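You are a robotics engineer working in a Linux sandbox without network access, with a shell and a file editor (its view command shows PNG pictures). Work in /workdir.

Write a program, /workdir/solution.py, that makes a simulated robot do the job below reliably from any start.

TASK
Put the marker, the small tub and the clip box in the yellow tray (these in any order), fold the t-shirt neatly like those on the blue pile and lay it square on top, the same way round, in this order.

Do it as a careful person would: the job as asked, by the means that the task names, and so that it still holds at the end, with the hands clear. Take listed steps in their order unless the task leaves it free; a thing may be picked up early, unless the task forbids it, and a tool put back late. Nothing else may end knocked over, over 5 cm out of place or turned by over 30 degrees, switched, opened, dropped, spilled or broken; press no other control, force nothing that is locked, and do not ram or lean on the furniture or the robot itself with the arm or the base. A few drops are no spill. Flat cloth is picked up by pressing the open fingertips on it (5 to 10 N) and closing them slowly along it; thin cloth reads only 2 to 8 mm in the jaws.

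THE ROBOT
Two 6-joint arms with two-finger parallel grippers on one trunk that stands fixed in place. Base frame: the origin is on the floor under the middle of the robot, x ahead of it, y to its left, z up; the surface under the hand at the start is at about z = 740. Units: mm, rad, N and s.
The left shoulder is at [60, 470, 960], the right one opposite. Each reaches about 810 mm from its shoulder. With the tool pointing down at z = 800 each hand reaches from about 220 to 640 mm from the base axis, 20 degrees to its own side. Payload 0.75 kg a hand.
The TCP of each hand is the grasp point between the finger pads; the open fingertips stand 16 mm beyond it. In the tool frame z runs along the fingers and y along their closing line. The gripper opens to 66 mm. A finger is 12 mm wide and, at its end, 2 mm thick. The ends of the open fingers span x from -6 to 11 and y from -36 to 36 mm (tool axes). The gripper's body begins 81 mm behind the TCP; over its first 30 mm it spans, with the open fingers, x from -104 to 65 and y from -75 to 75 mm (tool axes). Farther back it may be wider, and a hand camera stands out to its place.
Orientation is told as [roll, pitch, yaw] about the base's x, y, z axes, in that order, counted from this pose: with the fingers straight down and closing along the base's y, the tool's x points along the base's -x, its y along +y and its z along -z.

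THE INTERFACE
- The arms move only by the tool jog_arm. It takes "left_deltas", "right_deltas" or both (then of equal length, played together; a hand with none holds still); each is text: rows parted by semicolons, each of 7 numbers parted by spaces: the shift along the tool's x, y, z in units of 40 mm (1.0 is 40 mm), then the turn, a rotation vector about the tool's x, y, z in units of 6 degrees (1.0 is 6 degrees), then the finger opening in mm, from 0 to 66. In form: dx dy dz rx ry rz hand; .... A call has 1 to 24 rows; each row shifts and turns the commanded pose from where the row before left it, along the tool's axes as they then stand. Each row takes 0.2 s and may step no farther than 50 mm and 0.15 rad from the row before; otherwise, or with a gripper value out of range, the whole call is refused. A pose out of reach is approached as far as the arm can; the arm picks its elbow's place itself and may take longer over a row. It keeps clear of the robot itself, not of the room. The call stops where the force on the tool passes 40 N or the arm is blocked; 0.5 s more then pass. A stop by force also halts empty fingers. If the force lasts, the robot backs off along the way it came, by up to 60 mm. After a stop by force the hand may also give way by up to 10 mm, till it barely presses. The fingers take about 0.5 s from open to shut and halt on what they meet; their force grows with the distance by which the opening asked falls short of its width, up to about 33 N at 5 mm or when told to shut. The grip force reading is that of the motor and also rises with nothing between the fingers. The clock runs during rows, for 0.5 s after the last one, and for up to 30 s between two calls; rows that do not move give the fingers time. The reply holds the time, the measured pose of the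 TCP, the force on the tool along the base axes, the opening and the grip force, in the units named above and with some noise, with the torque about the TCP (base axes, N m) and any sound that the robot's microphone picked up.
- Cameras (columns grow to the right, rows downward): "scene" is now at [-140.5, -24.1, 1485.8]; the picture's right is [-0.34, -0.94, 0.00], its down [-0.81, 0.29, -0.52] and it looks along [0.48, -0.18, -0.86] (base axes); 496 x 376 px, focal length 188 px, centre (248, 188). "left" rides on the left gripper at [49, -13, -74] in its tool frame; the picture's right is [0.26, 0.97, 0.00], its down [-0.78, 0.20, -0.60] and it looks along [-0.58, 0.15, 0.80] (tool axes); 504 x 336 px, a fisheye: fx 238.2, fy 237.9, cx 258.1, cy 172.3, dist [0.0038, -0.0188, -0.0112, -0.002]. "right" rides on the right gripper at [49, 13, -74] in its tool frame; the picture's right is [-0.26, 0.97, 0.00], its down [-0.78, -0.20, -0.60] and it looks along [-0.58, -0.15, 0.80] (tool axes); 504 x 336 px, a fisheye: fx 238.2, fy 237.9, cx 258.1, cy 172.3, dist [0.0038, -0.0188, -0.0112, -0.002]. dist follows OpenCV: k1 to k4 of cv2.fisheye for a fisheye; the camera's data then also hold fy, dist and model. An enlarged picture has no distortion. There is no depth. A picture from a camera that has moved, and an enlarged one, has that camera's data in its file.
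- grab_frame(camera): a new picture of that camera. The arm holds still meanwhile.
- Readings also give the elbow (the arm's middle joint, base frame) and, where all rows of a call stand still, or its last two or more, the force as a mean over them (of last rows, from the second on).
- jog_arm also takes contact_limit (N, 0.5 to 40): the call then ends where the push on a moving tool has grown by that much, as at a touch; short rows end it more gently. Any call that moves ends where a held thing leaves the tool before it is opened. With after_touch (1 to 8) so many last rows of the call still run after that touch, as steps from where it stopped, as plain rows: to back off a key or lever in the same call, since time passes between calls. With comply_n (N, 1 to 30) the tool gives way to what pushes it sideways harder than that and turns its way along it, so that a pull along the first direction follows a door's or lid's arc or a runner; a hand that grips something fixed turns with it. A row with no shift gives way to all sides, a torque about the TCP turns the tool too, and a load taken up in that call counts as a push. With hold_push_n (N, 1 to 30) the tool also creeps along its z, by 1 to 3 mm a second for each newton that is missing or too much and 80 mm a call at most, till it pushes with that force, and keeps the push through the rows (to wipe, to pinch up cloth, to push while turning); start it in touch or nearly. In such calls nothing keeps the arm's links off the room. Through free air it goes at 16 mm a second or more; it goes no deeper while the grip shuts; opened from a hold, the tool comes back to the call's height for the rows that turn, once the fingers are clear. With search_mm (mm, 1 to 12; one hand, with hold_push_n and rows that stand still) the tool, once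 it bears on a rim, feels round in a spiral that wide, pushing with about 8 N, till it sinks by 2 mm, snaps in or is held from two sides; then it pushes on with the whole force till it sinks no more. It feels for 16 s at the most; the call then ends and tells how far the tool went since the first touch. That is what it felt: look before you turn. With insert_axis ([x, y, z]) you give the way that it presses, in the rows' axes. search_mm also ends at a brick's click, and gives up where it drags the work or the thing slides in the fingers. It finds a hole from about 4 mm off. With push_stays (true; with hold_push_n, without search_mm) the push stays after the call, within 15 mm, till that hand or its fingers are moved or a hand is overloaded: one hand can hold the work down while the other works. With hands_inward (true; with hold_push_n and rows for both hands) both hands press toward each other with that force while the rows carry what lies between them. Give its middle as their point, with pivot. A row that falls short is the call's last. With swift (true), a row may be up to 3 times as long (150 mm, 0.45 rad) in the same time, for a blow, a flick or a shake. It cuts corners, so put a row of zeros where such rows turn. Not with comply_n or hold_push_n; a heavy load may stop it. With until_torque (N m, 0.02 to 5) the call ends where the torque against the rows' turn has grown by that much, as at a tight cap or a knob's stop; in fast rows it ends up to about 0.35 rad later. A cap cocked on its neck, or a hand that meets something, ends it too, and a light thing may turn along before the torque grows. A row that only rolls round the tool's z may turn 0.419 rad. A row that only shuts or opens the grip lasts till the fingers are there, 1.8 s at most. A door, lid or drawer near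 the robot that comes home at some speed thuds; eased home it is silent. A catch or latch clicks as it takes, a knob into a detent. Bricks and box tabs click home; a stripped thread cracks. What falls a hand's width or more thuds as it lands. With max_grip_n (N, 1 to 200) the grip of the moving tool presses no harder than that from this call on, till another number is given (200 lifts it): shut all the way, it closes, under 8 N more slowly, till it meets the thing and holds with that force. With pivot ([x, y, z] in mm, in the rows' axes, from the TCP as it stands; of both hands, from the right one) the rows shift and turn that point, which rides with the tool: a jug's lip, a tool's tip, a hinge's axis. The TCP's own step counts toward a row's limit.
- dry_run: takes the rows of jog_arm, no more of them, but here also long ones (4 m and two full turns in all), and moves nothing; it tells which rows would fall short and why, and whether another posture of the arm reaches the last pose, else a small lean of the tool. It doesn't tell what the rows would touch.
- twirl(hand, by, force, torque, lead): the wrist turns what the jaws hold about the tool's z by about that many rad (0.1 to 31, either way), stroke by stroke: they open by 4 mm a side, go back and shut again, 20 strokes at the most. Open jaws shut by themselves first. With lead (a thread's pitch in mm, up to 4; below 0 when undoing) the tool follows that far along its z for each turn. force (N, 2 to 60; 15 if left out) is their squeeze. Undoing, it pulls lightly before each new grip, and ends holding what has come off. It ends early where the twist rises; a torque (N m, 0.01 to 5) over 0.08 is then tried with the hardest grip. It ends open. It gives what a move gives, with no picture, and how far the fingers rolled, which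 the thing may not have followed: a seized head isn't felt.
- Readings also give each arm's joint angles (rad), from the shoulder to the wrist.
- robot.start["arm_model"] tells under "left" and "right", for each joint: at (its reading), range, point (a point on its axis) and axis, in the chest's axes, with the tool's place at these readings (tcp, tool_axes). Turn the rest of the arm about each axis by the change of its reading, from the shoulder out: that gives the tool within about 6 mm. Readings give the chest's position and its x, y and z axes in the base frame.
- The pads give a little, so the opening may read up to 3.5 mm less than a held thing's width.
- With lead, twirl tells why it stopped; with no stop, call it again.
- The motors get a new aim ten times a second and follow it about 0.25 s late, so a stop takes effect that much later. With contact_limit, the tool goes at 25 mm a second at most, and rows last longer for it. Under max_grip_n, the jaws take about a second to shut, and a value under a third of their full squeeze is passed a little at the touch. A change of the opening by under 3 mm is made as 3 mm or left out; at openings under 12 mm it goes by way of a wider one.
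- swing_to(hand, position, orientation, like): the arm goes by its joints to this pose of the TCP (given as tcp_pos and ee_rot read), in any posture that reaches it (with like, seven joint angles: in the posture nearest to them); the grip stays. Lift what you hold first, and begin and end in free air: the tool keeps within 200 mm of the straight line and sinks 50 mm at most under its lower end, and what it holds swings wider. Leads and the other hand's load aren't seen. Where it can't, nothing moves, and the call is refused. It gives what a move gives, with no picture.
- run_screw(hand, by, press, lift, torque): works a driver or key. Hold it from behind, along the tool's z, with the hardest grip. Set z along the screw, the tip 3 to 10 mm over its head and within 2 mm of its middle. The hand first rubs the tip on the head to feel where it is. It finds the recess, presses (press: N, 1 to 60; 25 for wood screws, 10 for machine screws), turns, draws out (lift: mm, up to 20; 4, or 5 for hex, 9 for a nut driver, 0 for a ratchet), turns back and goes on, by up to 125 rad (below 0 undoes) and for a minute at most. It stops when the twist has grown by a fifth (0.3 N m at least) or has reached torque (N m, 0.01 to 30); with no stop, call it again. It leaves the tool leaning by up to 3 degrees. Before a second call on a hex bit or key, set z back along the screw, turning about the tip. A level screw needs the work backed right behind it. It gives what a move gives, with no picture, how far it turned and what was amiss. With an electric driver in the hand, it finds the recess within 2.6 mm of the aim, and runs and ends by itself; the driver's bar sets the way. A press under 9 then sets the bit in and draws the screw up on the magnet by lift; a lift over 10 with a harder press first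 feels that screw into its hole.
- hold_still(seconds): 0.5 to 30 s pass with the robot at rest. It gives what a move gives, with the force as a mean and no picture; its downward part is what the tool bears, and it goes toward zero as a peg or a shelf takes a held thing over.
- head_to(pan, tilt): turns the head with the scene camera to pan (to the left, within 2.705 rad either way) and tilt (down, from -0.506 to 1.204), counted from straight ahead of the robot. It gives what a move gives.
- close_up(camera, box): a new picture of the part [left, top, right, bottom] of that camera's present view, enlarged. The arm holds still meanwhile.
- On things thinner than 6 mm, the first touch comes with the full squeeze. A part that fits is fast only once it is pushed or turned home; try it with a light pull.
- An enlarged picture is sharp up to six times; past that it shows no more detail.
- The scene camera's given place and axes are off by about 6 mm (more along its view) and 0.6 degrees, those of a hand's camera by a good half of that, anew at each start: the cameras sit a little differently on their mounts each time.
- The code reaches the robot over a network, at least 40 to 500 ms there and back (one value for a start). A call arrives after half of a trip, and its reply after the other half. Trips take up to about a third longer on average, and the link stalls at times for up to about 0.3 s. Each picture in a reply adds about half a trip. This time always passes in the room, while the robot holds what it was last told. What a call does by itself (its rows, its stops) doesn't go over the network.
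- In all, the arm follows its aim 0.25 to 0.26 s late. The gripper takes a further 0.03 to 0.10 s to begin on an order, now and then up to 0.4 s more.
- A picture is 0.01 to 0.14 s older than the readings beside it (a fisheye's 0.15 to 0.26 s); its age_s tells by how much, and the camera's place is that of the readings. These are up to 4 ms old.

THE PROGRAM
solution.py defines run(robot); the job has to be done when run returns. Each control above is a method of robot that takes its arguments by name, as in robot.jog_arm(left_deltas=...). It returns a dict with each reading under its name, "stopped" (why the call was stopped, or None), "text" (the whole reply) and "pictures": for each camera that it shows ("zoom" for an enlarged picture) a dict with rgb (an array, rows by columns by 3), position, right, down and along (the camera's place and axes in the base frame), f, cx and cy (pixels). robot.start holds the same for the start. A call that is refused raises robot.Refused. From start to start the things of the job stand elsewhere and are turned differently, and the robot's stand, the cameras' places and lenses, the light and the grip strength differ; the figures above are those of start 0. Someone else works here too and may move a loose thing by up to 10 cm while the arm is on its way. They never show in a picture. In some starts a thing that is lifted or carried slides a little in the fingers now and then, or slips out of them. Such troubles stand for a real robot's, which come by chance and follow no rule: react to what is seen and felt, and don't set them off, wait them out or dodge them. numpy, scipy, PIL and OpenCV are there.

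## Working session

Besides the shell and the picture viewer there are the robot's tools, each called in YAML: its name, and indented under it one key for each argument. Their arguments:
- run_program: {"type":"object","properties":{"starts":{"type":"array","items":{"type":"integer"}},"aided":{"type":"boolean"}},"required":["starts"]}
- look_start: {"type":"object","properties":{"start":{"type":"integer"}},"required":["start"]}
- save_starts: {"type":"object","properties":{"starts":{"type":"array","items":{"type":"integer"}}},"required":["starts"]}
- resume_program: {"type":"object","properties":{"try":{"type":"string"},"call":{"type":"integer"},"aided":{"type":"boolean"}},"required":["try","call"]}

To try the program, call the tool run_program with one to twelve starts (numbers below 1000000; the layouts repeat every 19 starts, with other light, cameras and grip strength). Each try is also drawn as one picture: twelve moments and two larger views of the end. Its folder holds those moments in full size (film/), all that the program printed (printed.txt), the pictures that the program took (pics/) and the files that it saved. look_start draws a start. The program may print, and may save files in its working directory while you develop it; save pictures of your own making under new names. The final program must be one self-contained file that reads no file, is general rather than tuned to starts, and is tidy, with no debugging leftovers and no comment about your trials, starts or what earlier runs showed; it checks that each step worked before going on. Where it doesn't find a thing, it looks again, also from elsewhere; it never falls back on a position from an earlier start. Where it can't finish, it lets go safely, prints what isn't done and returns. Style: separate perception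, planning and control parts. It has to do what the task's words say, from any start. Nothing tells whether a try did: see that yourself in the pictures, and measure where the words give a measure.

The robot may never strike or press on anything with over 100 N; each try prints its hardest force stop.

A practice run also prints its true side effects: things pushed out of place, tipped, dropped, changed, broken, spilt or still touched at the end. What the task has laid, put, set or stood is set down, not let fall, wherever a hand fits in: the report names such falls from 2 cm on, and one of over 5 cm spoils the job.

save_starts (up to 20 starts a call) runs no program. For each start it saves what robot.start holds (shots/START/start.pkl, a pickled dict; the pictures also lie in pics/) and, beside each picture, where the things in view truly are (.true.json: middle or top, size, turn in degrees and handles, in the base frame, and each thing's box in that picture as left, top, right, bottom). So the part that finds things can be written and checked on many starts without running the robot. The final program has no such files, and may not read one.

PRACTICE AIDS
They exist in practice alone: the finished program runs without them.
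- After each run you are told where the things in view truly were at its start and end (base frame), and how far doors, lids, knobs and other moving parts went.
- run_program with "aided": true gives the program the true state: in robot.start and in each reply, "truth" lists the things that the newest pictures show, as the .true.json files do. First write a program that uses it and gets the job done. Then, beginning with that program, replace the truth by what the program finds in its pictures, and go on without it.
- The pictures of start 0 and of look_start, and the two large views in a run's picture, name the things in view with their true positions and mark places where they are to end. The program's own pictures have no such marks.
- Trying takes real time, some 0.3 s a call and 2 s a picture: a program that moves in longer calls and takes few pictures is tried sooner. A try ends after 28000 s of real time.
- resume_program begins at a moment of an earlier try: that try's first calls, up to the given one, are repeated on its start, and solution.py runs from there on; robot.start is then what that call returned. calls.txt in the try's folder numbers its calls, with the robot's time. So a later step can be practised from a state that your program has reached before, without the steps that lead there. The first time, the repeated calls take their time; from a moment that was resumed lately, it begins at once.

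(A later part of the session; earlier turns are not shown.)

```bash
cd /workdir && cat p/a_base.py p/b_see.py
```

```text
"""Puts three small things in a tray, folds a t-shirt and lays it on the pile.

Units are mm and degrees, in the base frame.  A hand's place is that of its fingertips.
"""
from contextlib import suppress
from dataclasses import dataclass, replace

import cv2
import numpy as np
from scipy import ndimage
from scipy.optimize import least_squares
from scipy.spatial.transform import Rotation
from scipy.stats import theilslopes

LEFT, RIGHT = HANDS = ('left', 'right')
SIDE = {LEFT: 1, RIGHT: -1}
TABLE = 740.0
TABLE_FRONT, TABLE_BACK, TABLE_LEFT, TABLE_RIGHT = 240.0, 930.0, 545.0, -1000.0
TABLE_COLOUR = (200, 195, 170)

UPPER_ARM, FOREARM, WRIST_TO_TCP, TCP_TO_TIP = 305.9, 300.0, 200.0, 16.0
UPPER_ARM_BEND = 0.1974
SHOULDER = {hand: np.array([60.0, 470.0 * SIDE[hand], 960.0]) for hand in HANDS}
TOOL_DOWN = np.diag([-1.0, 1.0, -1.0])
OPEN = 66.0


class Failure(Exception):
    """A step did not work."""


class Mishap(Failure):
    """The shirt did not behave; beginning anew with it may help."""


# ---------------------------------------------------------------- geometry

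def vec(*values):
    return np.array(values, float)


def at(xy, height=0.0):
    """The point that lies height above the table at xy."""
    return vec(xy[0], xy[1], TABLE + height)


def first(values):
    return next(filter(None, values), None)


def norm(v):
    return np.linalg.norm(v, axis=-1)


def unit(v):
    return v / (norm(v) + 1e-9)


def limited(v, most):
    return v * min(1.0, most / (norm(v) + 1e-9))


def heading(v):
    return np.degrees(np.arctan2(v[1], v[0]))


def toward(angle):
    return vec(np.cos(np.radians(angle)), np.sin(np.radians(angle)))


def wrap(angle, period=360.0):
    return (angle + period / 2) % period - period / 2


def spin(rotvec):
    """The matrix of a rotation vector given in degrees."""
    return Rotation.from_rotvec(np.radians(rotvec)).as_matrix()


def spin_of(matrix):
    return np.degrees(Rotation.from_matrix(matrix).as_rotvec())


def main_axis(points):
    """The middle of the points, the heading along which they spread most, and their length that way."""
    middle = points.mean(0)
    way = np.linalg.eigh(np.cov(points.T))[1][:, 1]
    return middle, heading(way), np.ptp(points @ way)


class Frame:
    """Places on a flat thing: v runs against its heading (down a shirt, from the collar), u across it to the left."""

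    def __init__(self, origin, angle):
        self.origin, self.angle = np.asarray(origin, float), angle
        self.axes = np.array([toward(angle + 90), -toward(angle)])

    def place(self, uv):
        return self.origin + np.asarray(uv, float) @ self.axes

    def local(self, xy):
        return (np.asarray(xy, float)[..., :2] - self.origin) @ self.axes.T

    def moved(self, uv, turn=0.0):
        return Frame(self.place(uv), self.angle + turn)

    def near(self, other, distance, turn, period=360.0):
        return norm(self.origin - other.origin) < distance and abs(wrap(self.angle - other.angle, period)) < turn


def azimuth(hand, point):
    return heading(np.asarray(point)[:2] - SHOULDER[hand][:2])


def arm_angles(hand, wrist):
    """Distance of the wrist from the shoulder, the shoulder's angle and the forearm's direction."""
    offset = wrist - SHOULDER[hand]
    radius, distance = norm(offset[..., :2]), norm(offset)
    span = np.clip(distance, 20.0, UPPER_ARM + FOREARM - 0.1)
    slope = np.arctan2(radius, offset[..., 2])
    at_shoulder = np.arccos((UPPER_ARM ** 2 + span ** 2 - FOREARM ** 2) / (2 * UPPER_ARM * span))
    at_wrist = np.arccos((FOREARM ** 2 + span ** 2 - UPPER_ARM ** 2) / (2 * FOREARM * span))
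    level = np.sin(slope + at_wrist) / np.maximum(radius, 1.0)
    forearm = np.stack([offset[..., 0] * level, offset[..., 1] * level, np.cos(slope + at_wrist)], -1)
    return distance, slope - at_shoulder - UPPER_ARM_BEND, forearm


def joint_axes(hand, tcp, axes):
    """Direction and a point of each of the six joint axes, from the shoulder out."""
    wrist = tcp - WRIST_TO_TCP * axes[:, 2]
    forearm = arm_angles(hand, wrist)[2]
    across = vec(*toward(azimuth(hand, wrist) + 90), 0)
    return [(vec(0, 0, 1), SHOULDER[hand]), (across, SHOULDER[hand]), (across, wrist - FOREARM * forearm),
            (forearm, wrist), (unit(np.cross(forearm, axes[:, 2])), wrist), (axes[:, 2], wrist)]


def arm_error(joints, error):
    """The motion (matrix, shift) from the read to the true tool, for six joint offsets and a shift."""
    matrix, shift = np.eye(3), error[6:9].copy()
    for turn, (_, point) in zip(spin([axis * offset for (axis, _), offset in zip(joints, error)]), joints):
        shift += matrix @ (point - turn @ point)
        matrix = matrix @ turn
    return matrix, shift


# ---------------------------------------------------------------- perception: cameras

class Camera:
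    """A picture with the place and lens of the camera that took it."""

    def __init__(self, picture):
        self.rgb = np.ascontiguousarray(picture['rgb'])
        self.position = np.array(picture['position'], float)
        self.axes = np.array([picture[key] for key in ('right', 'down', 'along')], float).T
        self.focal = vec(picture['f'], picture.get('fy', picture['f']))
        self.centre = vec(picture['cx'], picture['cy'])
        self.fisheye = picture['dist'] if picture.get('model') == 'fisheye' else None

    def placed(self, position, axes):
        other = object.__new__(Camera)
        other.__dict__.update(self.__dict__, position=position, axes=axes)
        return other

    def remounted(self, error):
        """The camera turned and shifted along its own axes."""
        return self.placed(self.position + self.axes @ error[3:6], self.axes @ spin(error[:3]))

    def carried(self, matrix, shift):
        return self.placed(matrix @ self.position + shift, matrix @ self.axes)

    def local(self, points):
        return (points - self.position) @ self.axes

    def project(self, points):
        local = self.local(points)
        flat, depth = local[..., :2], local[..., 2]
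        if self.fisheye is None:
            scale, seen = 1 / np.maximum(depth, 1.0), depth > 1
        else:
            radius = norm(flat) + 1e-9
            angle = np.arctan2(radius, depth)
            scale, seen = angle * np.polyval([*self.fisheye[::-1], 1], angle ** 2) / radius, angle < 1.0
        return np.where(seen[..., None], self.centre + self.focal * flat * scale[..., None], -99.0)

    def read(self, image, points):
        """What the image, which is of the picture's size, holds where the points are seen."""
        return ndimage.map_coordinates(image, np.moveaxis(self.project(points) - 0.5, -1, 0)[::-1], float, order=1)

    def hit(self, rays, z=TABLE):
        """Where rays, given in the camera's axes, meet the level z."""
        rays = rays @ self.axes.T
        return (self.position + rays * ((z - self.position[2]) / rays[..., 2:]))[..., :2]


class Map:
    """A grid over a part of the table, for views from above: rows run along -x, columns along -y."""

    def __init__(self, x_range, y_range, step):
        self.corner, self.step = vec(x_range[1], y_range[1]), step
        self.xy = np.stack(np.meshgrid(np.arange(x_range[1], x_range[0], -step),
                                       np.arange(y_range[1], y_range[0], -step), indexing='ij'), -1)

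    def sample(self, camera, image, z=TABLE):
        """The image laid onto the level z, and where it covers the grid."""
        pixel = camera.project(np.dstack([self.xy, np.full(self.xy.shape[:2], z)])).astype(np.float32) - 0.5
        covered = np.all((pixel > 1) & (pixel < vec(*image.shape[1::-1]) - 2), -1)
        return cv2.remap(image, pixel, None, cv2.INTER_LINEAR), covered

    def view(self, cameras, z=TABLE):
        out = np.zeros(self.xy.shape[:2] + (3,), np.uint8)
        for camera in cameras:
            image, covered = self.sample(camera, camera.rgb, z)
            out[covered] = image[covered]
        return out

    def place(self, cells):
        """xy of cells given as OpenCV points (column, row)."""
        return self.corner - self.step * np.asarray(cells, float)[..., ::-1]

    def cell(self, xy):
        return ((self.corner - np.asarray(xy)[..., :2]) / self.step)[..., ::-1]

    def read(self, image, xy):
        return ndimage.map_coordinates(image, np.moveaxis(self.cell(xy), -1, 0)[::-1], float, order=1, mode='nearest')


def channels(rgb):
    return np.moveaxis(rgb.astype(np.float32), -1, 0)


def is_table(rgb):
    r, g, b = channels(cv2.GaussianBlur(rgb, (0, 0), 1))
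    return (g > 70) & (b < 1.02 * g) & (b > 0.5 * g) & (r < 1.3 * g) & (r > 0.75 * g)


def balanced(rgb):
    """The picture without its colour cast, which shows on the table."""
    tint = np.median(np.vstack([rgb[is_table(rgb)], TABLE_COLOUR]), 0) / TABLE_COLOUR
    return (rgb * tint[1] / tint).astype(np.float32)


def is_blue(rgb):
    r, g, b = channels(rgb)
    return ((b - r) > 0.12 * (b + r + 20)) & (b > 1.08 * g)


def is_dark(rgb):
    return (rgb.max(-1) < 60) & (np.ptp(rgb, axis=-1) < 18)


def blobs(mask, least=1):
    """The connected parts of a mask that have at least so many cells, the largest first."""
    _, labels, stats, _ = cv2.connectedComponentsWithStats(mask.astype(np.uint8))
    areas = stats[1:, cv2.CC_STAT_AREA]
    return [labels == k + 1 for k in np.argsort(-areas) if areas[k] >= least]


def outline(grid, blob):
    contours = cv2.findContours(blob.astype(np.uint8), cv2.RETR_EXTERNAL, cv2.CHAIN_APPROX_NONE)[0]
    return grid.place(max(contours, key=len)[:, 0])


# ---------------------------------------------------------------- perception: calibration

class Calibration:
    """Finds the offsets of the joints and the camera mounts from the grain of the table top,
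    which the hands' cameras and the scene camera see alike."""

    PATCH = 22
    SCENE_SPREAD = [0.4] * 3 + [4.5] * 3
    ARM_SPREAD = [1, 1, 1, 3, 3, 3] + [10, 10, 3] + [0.25] * 3 + [2.5] * 3

    def __init__(self):
        self.scene = np.zeros(6)
        self.arm = {hand: np.zeros(9) for hand in HANDS}
        self.mount = {hand: np.zeros(6) for hand in HANDS}
        self.grid = Map((TABLE_FRONT + 10, 900), (-985, 510), 1.5)

    def tool_error(self, hand, tcp, axes):
        return arm_error(joint_axes(hand, tcp, axes), self.arm[hand])

    def grain(self, camera):
        brightness = np.log(camera.rgb[..., :2].mean(-1, dtype=np.float32) + 10)
        bare = cv2.erode(is_table(camera.rgb).astype(np.float32), np.ones((7, 7)))
        both, covered = self.grid.sample(camera, np.dstack([brightness, bare]))
        weight = (covered & (both[..., 1] > 0.9)).astype(np.float32)
        if camera.fisheye is not None:
            weight *= norm(self.grid.xy - camera.position[:2]) < 2 * (camera.position[2] - TABLE)
        fine, coarse = (cv2.GaussianBlur(both[..., 0] * weight, (0, 0), sigma)
                        / (cv2.GaussianBlur(weight, (0, 0), sigma) + 1e-4) for sigma in (1.3, 6))
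        return np.clip(fine - coarse, -0.03, 0.03) * weight, weight

    def match(self, camera, reference, search):
        """Rays of the camera to patches of the table, and the patches' places in the reference."""
        grain, weight = self.grain(camera)
        half, margin = self.PATCH, self.PATCH + search
        usable = cv2.blur(weight * reference[1], (2 * half, 2 * half)) > 0.8
        rays, places = [], []
        for row in range(margin, grain.shape[0] - margin, half):
            for col in range(margin, grain.shape[1] - margin, half):
                if not usable[row, col]:
                    continue
                score = cv2.matchTemplate(reference[0][row - margin:row + margin, col - margin:col + margin],
                                          grain[row - half:row + half, col - half:col + half], cv2.TM_CCOEFF_NORMED)
                _, best, _, (u, v) = cv2.minMaxLoc(score)
                if best > 0.35 and 0 < u < 2 * search and 0 < v < 2 * search:
                    fine = [(a - c) / (2 * (a - 2 * b + c) - 1e-9) for a, b, c in (score[v, u - 1:u + 2], score[v - 1:v + 2, u])]
                    rays.append(camera.local(at(self.grid.xy[row, col])))
                    places.append(self.grid.place(vec(col + u, row + v) - search + fine))
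        return np.array(rays), np.array(places)

    def refine(self, camera, reference, error):
        """Matches from coarse to fine; gives the camera's error and the rays and places that agree with it."""
        for search, tolerances in ((24, (10, 3, 1.5)), (8, (1.5,)), (4, (1.5,))):
            rays, places = self.match(camera.remounted(error), reference, search)
            if len(rays) < 10:
                return error, [], []
            for tolerance in tolerances:
                error = least_squares(lambda e: np.r_[(camera.remounted(e).hit(rays) - places).ravel(), e[:3] / 5, e[3:] / 15],
                                      error, loss='cauchy', f_scale=tolerance).x
        agree = norm(camera.remounted(error).hit(rays) - places) < 2.5
        agree &= agree.mean() >= 0.7
        return error, rays[agree], places[agree]

    def register(self, camera, reference, likely):
        """The best match from the likely error of the camera or, if that is poor, from others round it."""
        best = likely, [], []
        for guess in [likely] + [vec(*(6 * toward(angle)), 0, 0, 0, 0) for angle in range(0, 360, 60)]:
            best = max(best, self.refine(camera, reference, guess), key=lambda found: len(found[1]))
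            if len(best[1]) >= 45:
                break
        return best

    def solve(self, scene_views, shots):
        """shots: (hand, read TCP, read tool axes, camera).  Tells whether there was enough to go by."""
        reference = np.zeros((2,) + self.grid.xy.shape[:2], np.float32)
        for view in scene_views:
            seen = np.array(self.grain(view))
            reference = np.where(seen[1] > 0, seen, reference)
        scene, pairs, likely = scene_views[0], [], {hand: np.zeros(6) for hand in HANDS}
        for hand, tcp, axes, camera in shots:
            error, rays, places = self.register(camera, reference, likely[hand])
            if len(rays) >= 30:
                likely[hand] = error
                pairs.append((hand, joint_axes(hand, tcp, axes), camera, rays, scene.local(np.c_[places, np.full(len(places), TABLE)])))
        if any(sum(pair[0] == hand for pair in pairs) < 3 for hand in HANDS):
            return False
        spread = vec(*self.SCENE_SPREAD, *self.ARM_SPREAD, *self.ARM_SPREAD)
        usual = {hand: vec(450, 300 * SIDE[hand], 800) for hand in HANDS}

        def misfit(values):
            self.scene = values[:6]
            self.arm = {LEFT: values[6:15], RIGHT: values[21:30]}
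            self.mount = {LEFT: values[15:21], RIGHT: values[30:36]}
            true_scene, out = scene.remounted(self.scene), [values / spread]
            for hand, joints, camera, rays, scene_rays in pairs:
                true = camera.remounted(self.mount[hand]).carried(*arm_error(joints, self.arm[hand]))
                out.append((true.hit(rays) - true_scene.hit(scene_rays)).ravel() / 2.5)
            for hand, tcp in usual.items():
                matrix, shift = self.tool_error(hand, tcp, TOOL_DOWN)
                out.append((matrix @ tcp + shift - tcp) * vec(0.3, 0.3, 1.5))
            return np.concatenate(out)

        misfit(least_squares(misfit, np.zeros(len(spread)), loss='soft_l1', x_scale=spread, ftol=1e-4).x)
        return True
```

```bash
cd /workdir && cat p/b1_things.py p/b2_cloth.py p/c_plan.py p/c1_things.py
```

```text
# ---------------------------------------------------------------- perception: the tray and the small things

@dataclass(frozen=True)
class Kind:
    """A thing known by the hue of its coloured part: a block with round corners, longest along u."""
    name: str
    hues: tuple
    size: tuple
    corner: float
    heights: tuple

    def coloured(self, rgb, cast=0.0):
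        hue, saturation, value = channels(cv2.cvtColor(balanced(rgb), cv2.COLOR_RGB2HSV))
        return ((hue - cast - self.hues[0]) % 360 < self.hues[1] - self.hues[0]) & (saturation > 0.58) & (value > 30)

    def distance(self, frame, xy):
        """How far the points lie outside the thing."""
        beyond = abs(frame.local(xy)) - vec(*self.size) / 2 + self.corner
        return norm(np.maximum(beyond, 0)) + np.minimum(beyond.max(-1), 0) - self.corner

    def extent(self, frame, eye, level):
        """How far the thing, seen from eye against the level, extends in each of the compass directions."""
        own = abs(COMPASS @ frame.axes.T) @ (vec(*self.size) / 2 - self.corner) + self.corner
        scales = (eye[2] - level) / (eye[2] - TABLE - vec(*self.heights))
        return COMPASS @ eye[:2] + np.outer(scales, COMPASS @ (frame.origin - eye[:2]) + own).max(0)


COMPASS = toward(np.arange(0.0, 360.0, 10.0)).T
TRAY = Kind('tray', (34, 60), (220, 150), 10, (2, 30))
TUB = Kind('small tub', (100, 165), (50, 50), 25, (36, 47))
BOX = Kind('clip box', (10, 33), (70, 45), 1, (1, 28))
MARKER = Kind('marker', (-15, 9), (118, 14), 3, (3, 16))


def fit_outline(kind, camera, coloured):
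    """The frame in which the thing best fits a patch of the coloured pixels, or None."""
    grid, level = Map((TABLE_FRONT - 30, TABLE_BACK), (-350, TABLE_LEFT + 50), 1.0), TABLE + np.mean(kind.heights)
    layers, covered = grid.sample(camera, np.dstack([coloured, is_dark(camera.rgb)]).astype(np.float32), level)
    hidden = cv2.dilate((~covered | (layers[..., 1] > 0.5)).astype(np.uint8), np.ones((7, 7)))
    mask = cv2.morphologyEx((covered & (layers[..., 0] > 0.5)).astype(np.uint8), cv2.MORPH_OPEN, np.ones((3, 3)))
    best, least, slender = None, 5.0, 3 * (kind.size[0] > 4 * kind.size[1])
    for blob in blobs(cv2.morphologyEx(mask, cv2.MORPH_CLOSE, np.ones((9, 9))), 0.25 * np.prod(kind.size))[:3]:
        points = outline(grid, blob)
        outermost = points[np.argmax(points @ COMPASS.T, 0)]
        extent, cut_off = np.sum(outermost * COMPASS, 1) + 0.5, grid.read(hidden, outermost) > 0.5
        middle, long_way, _ = main_axis(grid.xy[blob])

        def misfit(values):
            x, y, angle, swell = values
            excess = kind.extent(Frame((x, y), angle), camera.position, level) + swell - extent
            return np.r_[np.where(cut_off & (excess > 0), 0.03 * excess, excess), swell, swell, slender * (angle - long_way - 90)]

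        fit = least_squares(misfit, vec(*middle, long_way + 90, 0), loss='cauchy', f_scale=2.5)
        error = np.percentile(abs(fit.fun), 70) + 0.5 * abs(fit.x[3])
        if error < least and cut_off.mean() < 0.6:
            best, least = Frame(fit.x[:2], wrap(fit.x[2], 180)), error
    return best


def locate(kind, camera):
    """The frame of the thing in this picture, or None.  The light shifts its hue a little."""
    return first(fit_outline(kind, camera, kind.coloured(camera.rgb, cast)) for cast in (0, -4, 3))


def wall_offset(camera, wall):
    """How far beyond the frame's origin, along u, the camera above it sees the outside of the tray's rim."""
    steps = np.arange(30.0, -30.0, -1.0)
    places = wall.place(np.stack(np.meshgrid(steps, (16, 24, 32)), -1))
    yellow = camera.read(TRAY.coloured(camera.rgb), np.insert(places, 2, TABLE + TRAY.heights[1], -1)).mean(0) > 0.5
    return steps[np.argmax(yellow)] if yellow.any() and not yellow[0] else 0.0


# ---------------------------------------------------------------- perception: cloth

SHIRT_LENGTH = 679.0
PRINT_LENGTH, PRINT_PLACE, PRINT_SLANT = 143.0, vec(-3.5, 189), 1.6
SHOULDER_LINE = np.array([(120, 140, 160, 180), (20, 30, 40, 51)])
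PILE_HALF, PILE_LENGTH, PILE_HEIGHT = 143.0, 372.0, 39.0
LAID_HEIGHT, LAID_MIDDLE = PILE_HEIGHT + 14, (0, 208)
TABLE_MAP = Map((170, TABLE_BACK), (TABLE_RIGHT, TABLE_LEFT + 25), 1.25)


def read_print(grid, ink, red, blue):
    """The shirt's frame if the ink is its chest print: a white word with a line of orange letters below it."""
    warmth = red / blue
    white = np.median(warmth[ink & (blue >= np.percentile(blue[ink], 75))])
    word = grid.xy[ink & (red > 0.6 * np.percentile(red[ink], 90)) & (warmth < 1.12 * white)]
    if len(word) * grid.step ** 2 < 800:
        return None
    middle, along, length = main_axis(word)
    letters = Frame(middle, along + 90).local(grid.xy[ink & (warmth >= np.percentile(warmth[ink], 88))])
    angle = wrap(along + 90 + PRINT_SLANT + 180 * (np.median(letters[:, 1]) < 0))
    return Frame(middle, angle).moved(-PRINT_PLACE) if abs(length - PRINT_LENGTH) < 45 else None


def find_prints(grid, rgb):
    """The frames, with their origin just above the collar, of all shirts whose chest print is in view."""
    red, _, blue = channels(rgb) + 5
    frames = []
    for cloth in blobs(is_blue(rgb), 20000 / grid.step ** 2):
        ink = (ndimage.binary_erosion(ndimage.binary_fill_holes(cloth), iterations=6)
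               & (red / blue > np.median((red / blue)[cloth]) + 0.2) & (red > 1.5 * np.median(red[cloth])))
        patches = blobs(cv2.dilate(ink.astype(np.uint8), np.ones((int(24 / grid.step),) * 2)), 5000 / grid.step ** 2)
        frames += [read_print(grid, ink & patch, red, blue) for patch in patches]
    return [frame for frame in frames if frame]


class Cloth:
    """The outline of a piece of cloth in a view from above."""

    def __init__(self, grid, mask):
        self.grid = grid
        within, without = (ndimage.distance_transform_edt(part) for part in (mask, ~mask))
        self.depth = grid.step * (within - without - mask + 0.5)

    def inside(self, xy):
        """How far inside the outline the points lie."""
        return self.grid.read(self.depth, np.atleast_2d(xy))

    def end(self, frame, starts, way):
        """For each start (u, v), how far the cloth goes on from there in the direction way of the frame."""
        steps = np.arange(0.0, 600.0)
        return np.array([steps[np.argmax(self.inside(frame.place(start + np.outer(steps, way))) < 0)] for start in starts])

    def lower_edge(self, shirt):
        """The straight line that gives v along the cloth's lower edge for each u of the shirt's frame."""
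        across = np.arange(-140.0, 141.0, 20.0)
        return np.poly1d(theilslopes(200 + self.end(shirt, [(u, 200) for u in across], (0, 1)), across, method='joint')[:2])

    def shoulder_droop(self, shirt):
        """How much lower than on a smooth shirt the outline of the shoulder runs, where the side is to be folded."""
        return np.max(150 - self.end(shirt, [(u, 150) for u in SHOULDER_LINE[0]], (0, -1)) - SHOULDER_LINE[1])

    def outermost_hold(self, direction, opening, margin):
        """The place farthest out in the direction where both open fingertips stand that far within the cloth, and the yaw."""
        places = self.grid.xy[(self.depth > 9) & (self.depth < 60) & (self.grid.xy[..., 0] > TABLE_FRONT + 35)]
        best = (-np.inf,)
        for yaw in direction + np.arange(-90.0, 90.0, 5.0):
            spread = opening / 2 * toward(yaw + 90)
            depth = np.minimum(self.inside(places + spread), self.inside(places - spread))
            merit = places @ toward(direction) + 2 * np.minimum(depth, margin)
            best = max(best, (merit.max(), *places[np.argmax(merit)], yaw))
        return vec(*best[1:3]), best[3]


def find_cloth(grid, rgb, ignore):
    """The largest piece of blue cloth beside what is to be ignored, or None."""
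    parts = blobs(is_blue(rgb) & ~ignore, 10000 / grid.step ** 2)
    return Cloth(grid, ndimage.binary_fill_holes(parts[0])) if parts else None


def clings(camera, tip, axes):
    """Whether cloth hangs from the open fingertips, which the camera sees against the bare table."""
    across, down = np.meshgrid(np.arange(-30.0, 31.0, 5.0), np.arange(0.0, 25.0, 8.0))
    return camera.read(is_blue(camera.rgb), tip + across[..., None] * axes[:, 1] - down[..., None] * vec(0, 0, 1)).mean() > 0.3


def hanging_skew(camera, left, right):
    """How much higher than the right hand the left one has to be for the edge of the cloth beside it to hang plumb."""
    outward, depths, steps = unit((left - right) * (1, 1, 0)), np.arange(60.0, 301.0, 10.0), np.arange(110.0, -70.0, -1.0)
    blue = camera.read(is_blue(camera.rgb), left + steps[:, None] * outward - depths[:, None, None] * vec(0, 0, 1)) > 0.5
    found = blue.any(1) & ~blue[:, 0]
    if found.mean() < 0.6:
        return 0.0
    slope = theilslopes(steps[blue.argmax(1)][found], depths[found])[0]
    return np.clip(left[2] - right[2] - slope * norm(left - right), -30, 35)


# ---------------------------------------------------------------- planning: tool poses

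WRIST_REACH, TRUNK_FRONT = 592.0, 200.0
UPRIGHT = np.zeros(2)
LEANS = np.arange(-60.0, 130.0, 0.25)


def tool_axes(yaw, tilt):
    """tilt is the direction in which the fingers point away from straight down, as long as the angle."""
    return spin(vec(tilt[1], -tilt[0], 0)) @ spin(vec(0, 0, yaw)) @ TOOL_DOWN


def yaw_and_tilt(axes, near):
    """The reverse of tool_axes, with the yaw that is nearest to the given one."""
    fingers = axes[:, 2]
    tilt = unit(fingers[:2]) * heading((-fingers[2], norm(fingers[:2])))
    return near - spin_of(tool_axes(near, tilt).T @ axes)[2], tilt


def steepest_tilt(tip):
    """The most that a hand may lean without its body touching the table."""
    return 45 + 0.5 * max(tip[2] - TABLE - 20, 0)


def strain(hand, tip, tilts):
    """For each tilt, by how much the pose is beyond the arm, how straight the wrist is and how stretched the arm."""
    angles = np.radians(norm(tilts)) + 1e-9
    fingers = np.c_[np.radians(tilts) * (np.sin(angles) / angles)[:, None], -np.cos(angles)]
    distance, shoulder, forearm = arm_angles(hand, tip - (WRIST_TO_TCP + TCP_TO_TIP) * fingers)
    outward = toward(azimuth(hand, tip))
    bend = np.subtract(*(np.arctan2(v[:, :2] @ outward, -v[:, 2]) for v in (forearm, fingers)))
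    beyond = (np.maximum(distance - WRIST_REACH, 0) + 200 * np.maximum(shoulder - 1.17, 0)
              + 100 * np.maximum(bend - 2.0, 0) + 10 * np.maximum(norm(tilts) - steepest_tilt(tip), 0))
    return beyond, 20 * np.maximum(0.6 - bend, 0), 20 * np.maximum(shoulder - 1.07, 0)


def nearest_tilt(hand, tip, wanted, way):
    """The tilt that the arm allows, changed from the wanted one along way, and by how much even that is beyond it."""
    tilts = wanted + np.outer(LEANS, way)
    beyond, straight, stretched = strain(hand, tip, tilts)
    best = np.argmin(beyond + straight + stretched * max(1 - norm(wanted) / 15, 0) + 0.1 * abs(LEANS))
    return tilts[best], beyond[best]


def tool_pose(hand, tip, yaw, tilt=UPRIGHT):
    """Tool axes for the fingertips at tip, leaning outward as far as the reach needs it."""
    return tool_axes(yaw, nearest_tilt(hand, tip, tilt, toward(azimuth(hand, tip)))[0])


def within_reach(hand, tcp, axes):
    """The tool axes, leaned outward about the TCP just enough for the arm to get there."""
    angles = np.arange(0.0, 10.0, 0.25)
    poses = spin(np.outer(angles, unit(np.cross(axes[:, 2], tcp - SHOULDER[hand])))) @ axes
    distance, shoulder, _ = arm_angles(hand, tcp - WRIST_TO_TCP * poses[:, :, 2])
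    return poses[np.argmin(np.maximum(distance - WRIST_REACH - 7, 0) + 200 * np.maximum(shoulder - 1.21, 0) + 0.1 * angles)]


def level_tilt(hand, tip, yaw, lean=0.0):
    """A tilt about the closing line, which keeps both fingertips level, and by how much it is beyond the arm."""
    way = toward(yaw) * (1 if toward(yaw) @ toward(azimuth(hand, tip)) > 0 else -1)
    return nearest_tilt(hand, tip, lean * way, way)


@dataclass(frozen=True)
class Hold:
    """Where and how a hand puts its fingertips on cloth."""
    xy: np.ndarray
    yaw: float
    tilt: np.ndarray
    opening: float

    def above(self, height):
        return at(self.xy, height), self.yaw, self.tilt


def level_hold(hand, places, yaw, opening, lean=0.0, most_turn=60):
    """The hold with level fingertips at the first of the places that is within reach and clear of the trunk.
    Its yaw and outward lean are as near to the wanted ones as can be."""
    for xy in places:
        tip = at(xy + 8 * toward(azimuth(hand, xy)))
        for turn in sorted(range(-most_turn, most_turn + 1, 5), key=abs):
            if level_tilt(hand, tip, yaw + turn, lean)[1] < 0.5:
                hold = Hold(xy, yaw + turn, level_tilt(hand, at(xy), yaw + turn, lean)[0], opening)
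                if (at(xy) - (WRIST_TO_TCP + TCP_TO_TIP) * tool_axes(hold.yaw, hold.tilt)[:, 2])[0] > TRUNK_FRONT:
                    return hold
    raise Mishap('a place on the cloth is out of reach')


def overreach(hand, tip, poses):
    """For each of several tool axes, by how much it is beyond the arm's reach and joints, or too flat for the table."""
    def angle(a, b):
        return np.degrees(np.arccos(np.clip(np.sum(a * b, -1) / (norm(a) * norm(b) + 1e-9), -1, 1)))

    fingers = poses[:, :, 2]
    wrist = tip - (WRIST_TO_TCP + TCP_TO_TIP) * fingers
    distance, shoulder, forearm = arm_angles(hand, wrist)
    hinge, bend = np.cross(forearm, fingers), angle(forearm, fingers)
    excesses = (distance - WRIST_REACH, 200 * (shoulder - 1.15), angle(hinge, np.cross((0, 0, 1), wrist - SHOULDER[hand])) - 95,
                18 - bend, bend - 118, angle(hinge, poses[:, :, 1]) - 157, angle(fingers, vec(0, 0, -1)) - steepest_tilt(tip))
    return np.maximum(excesses, 0).sum(0)


def steady_path(hand, hold, ridge, tips, turns):
    """Way points through the tips for a hand that holds one end of a ridge of cloth, which is turned about the vertical.
    Where the arm needs it the hand rolls about the ridge; it pitches as little as it can, as that kinks the cloth."""
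    roll, pitch = (grid.ravel() for grid in np.meshgrid(np.arange(-100.0, 101, 5), np.arange(-60.0, 61, 5)))
    stands = spin(np.outer(roll, ridge)) @ spin(np.outer(pitch, np.cross(ridge, (0, 0, 1)))) @ tool_axes(hold.yaw, hold.tilt)
    change = 2 * (np.subtract.outer(roll, roll) ** 2 + np.subtract.outer(pitch, pitch) ** 2)
    awkward = 0.1 * roll ** 2 + np.where(pitch > 0, 0.3, 1.0) * pitch ** 2
    total, sources = change[np.argmin(awkward)], []
    for tip, turn in zip(tips, turns):
        ways = total + change
        sources.append(ways.argmin(1))
        total = ways.min(1) + awkward + 300 * overreach(hand, tip, spin(vec(0, 0, turn)) @ stands)
    path, best = [], np.argmin(total)
    for tip, turn, source in zip(tips[::-1], turns[::-1], sources[::-1]):
        path.append((tip, *yaw_and_tilt(spin(vec(0, 0, turn)) @ stands[best], hold.yaw + turn)))
        best = source[best]
    return path[::-1]


# ---------------------------------------------------------------- planning: the tray and the small things

@dataclass(frozen=True)
class Item:
    """How a small thing is taken: its width, the fingertips' height, the jaws' opening, the turns from its length
    and the shifts along it that a grasp may have, and its place (u, v) in the tray."""
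    kind: Kind
    width: float
    height: float
    opening: float
    turns: tuple
    shifts: tuple
    slot: tuple
    rolls: bool = False


ITEMS = (Item(TUB, 49, 16, 66, tuple(range(-90, 90, 10)), (0,), (55, 25)),
         Item(BOX, 44, 6, 64, (0, -8, 8), (0, -12, 12), (-45, 22)),
         Item(MARKER, 17, 4, 42, (0, -10, 10, -20, 20, -30, 30), (0, -15, 15, -30, 30, -45, 45), (0, -40), rolls=True))
TRAY_FLOOR = 4.0
TRAY_HANDLE = (108, -6)
TRAY_ASIDE = Frame((770, 472), 90)


@dataclass(frozen=True)
class Grasp:
    """shift is the grasp's distance from the thing's middle along the yaw; lean is (ahead, to the left)."""
    xy: np.ndarray
    yaw: float
    shift: float
    lean: np.ndarray

    def above(self, height):
        return at(self.xy, height), self.yaw, self.lean[0] * toward(self.yaw) + self.lean[1] * toward(self.yaw + 90)


def plan_grasp(item, frame, others):
    """The grasp of the left hand that is within reach, leans least and keeps clear of the others (kind, frame)."""
    leans = np.stack(np.meshgrid(np.arange(-45.0, 46), np.arange(-40.0, 41)), -1).reshape(-1, 2)
    outward, best = azimuth(LEFT, frame.origin), (np.inf, None)
    for turn in item.turns:
        yaw = outward + wrap(frame.angle - 90 + turn - outward, 180)
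        axes = np.array([toward(yaw), toward(yaw + 90)])
        for shift in item.shifts:
            xy = frame.place((shift, 0))
            fingers = xy + np.outer([-1, 1], axes[1]) * (item.opening / 2 + 4)
            crowding = sum(np.maximum(12 - kind.distance(other, fingers), 0).sum() for kind, other in others)
            beyond, straight, stretched = strain(LEFT, at(xy, item.height), leans @ axes)
            costs = (3 * beyond + straight + stretched + abs(leans) @ (0.05, 0.15 if item.rolls else 0.4) + 2 * crowding
                     + 0.1 * abs(shift) + (0.01 * abs(yaw - outward) if item.kind is TUB else 0.2 * abs(turn)))
            k = np.argmin(costs)
            if costs[k] < best[0] and beyond[k] < 25:
                best = costs[k], Grasp(xy, yaw, np.copysign(shift, (xy - frame.origin) @ axes[0]), leans[k])
    if best[1] is None:
        raise Failure(f'the {item.kind.name} is out of reach')
    return best[1]


def plan_set_down(item, grasp, tray):
    """The hand's pose that sets the thing level in its place in the tray."""
    slot = tray.place(item.slot)
    if item.kind is TUB:
        yaw = grasp.yaw + azimuth(LEFT, slot) - azimuth(LEFT, grasp.xy)
    else:
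        yaw = grasp.yaw + wrap(tray.angle - 90 - grasp.yaw, 180)
    return Grasp(slot + grasp.shift * toward(yaw), yaw, grasp.shift, grasp.lean * (1, not item.rolls))


def lies_in(tray, kind, frame):
    ends = frame.place(np.outer([-1, 1], ((kind.size[0] - kind.size[1]) / 2, 0)))
    return TRAY.distance(tray, ends).max() < 4 - kind.size[1] / 2
```

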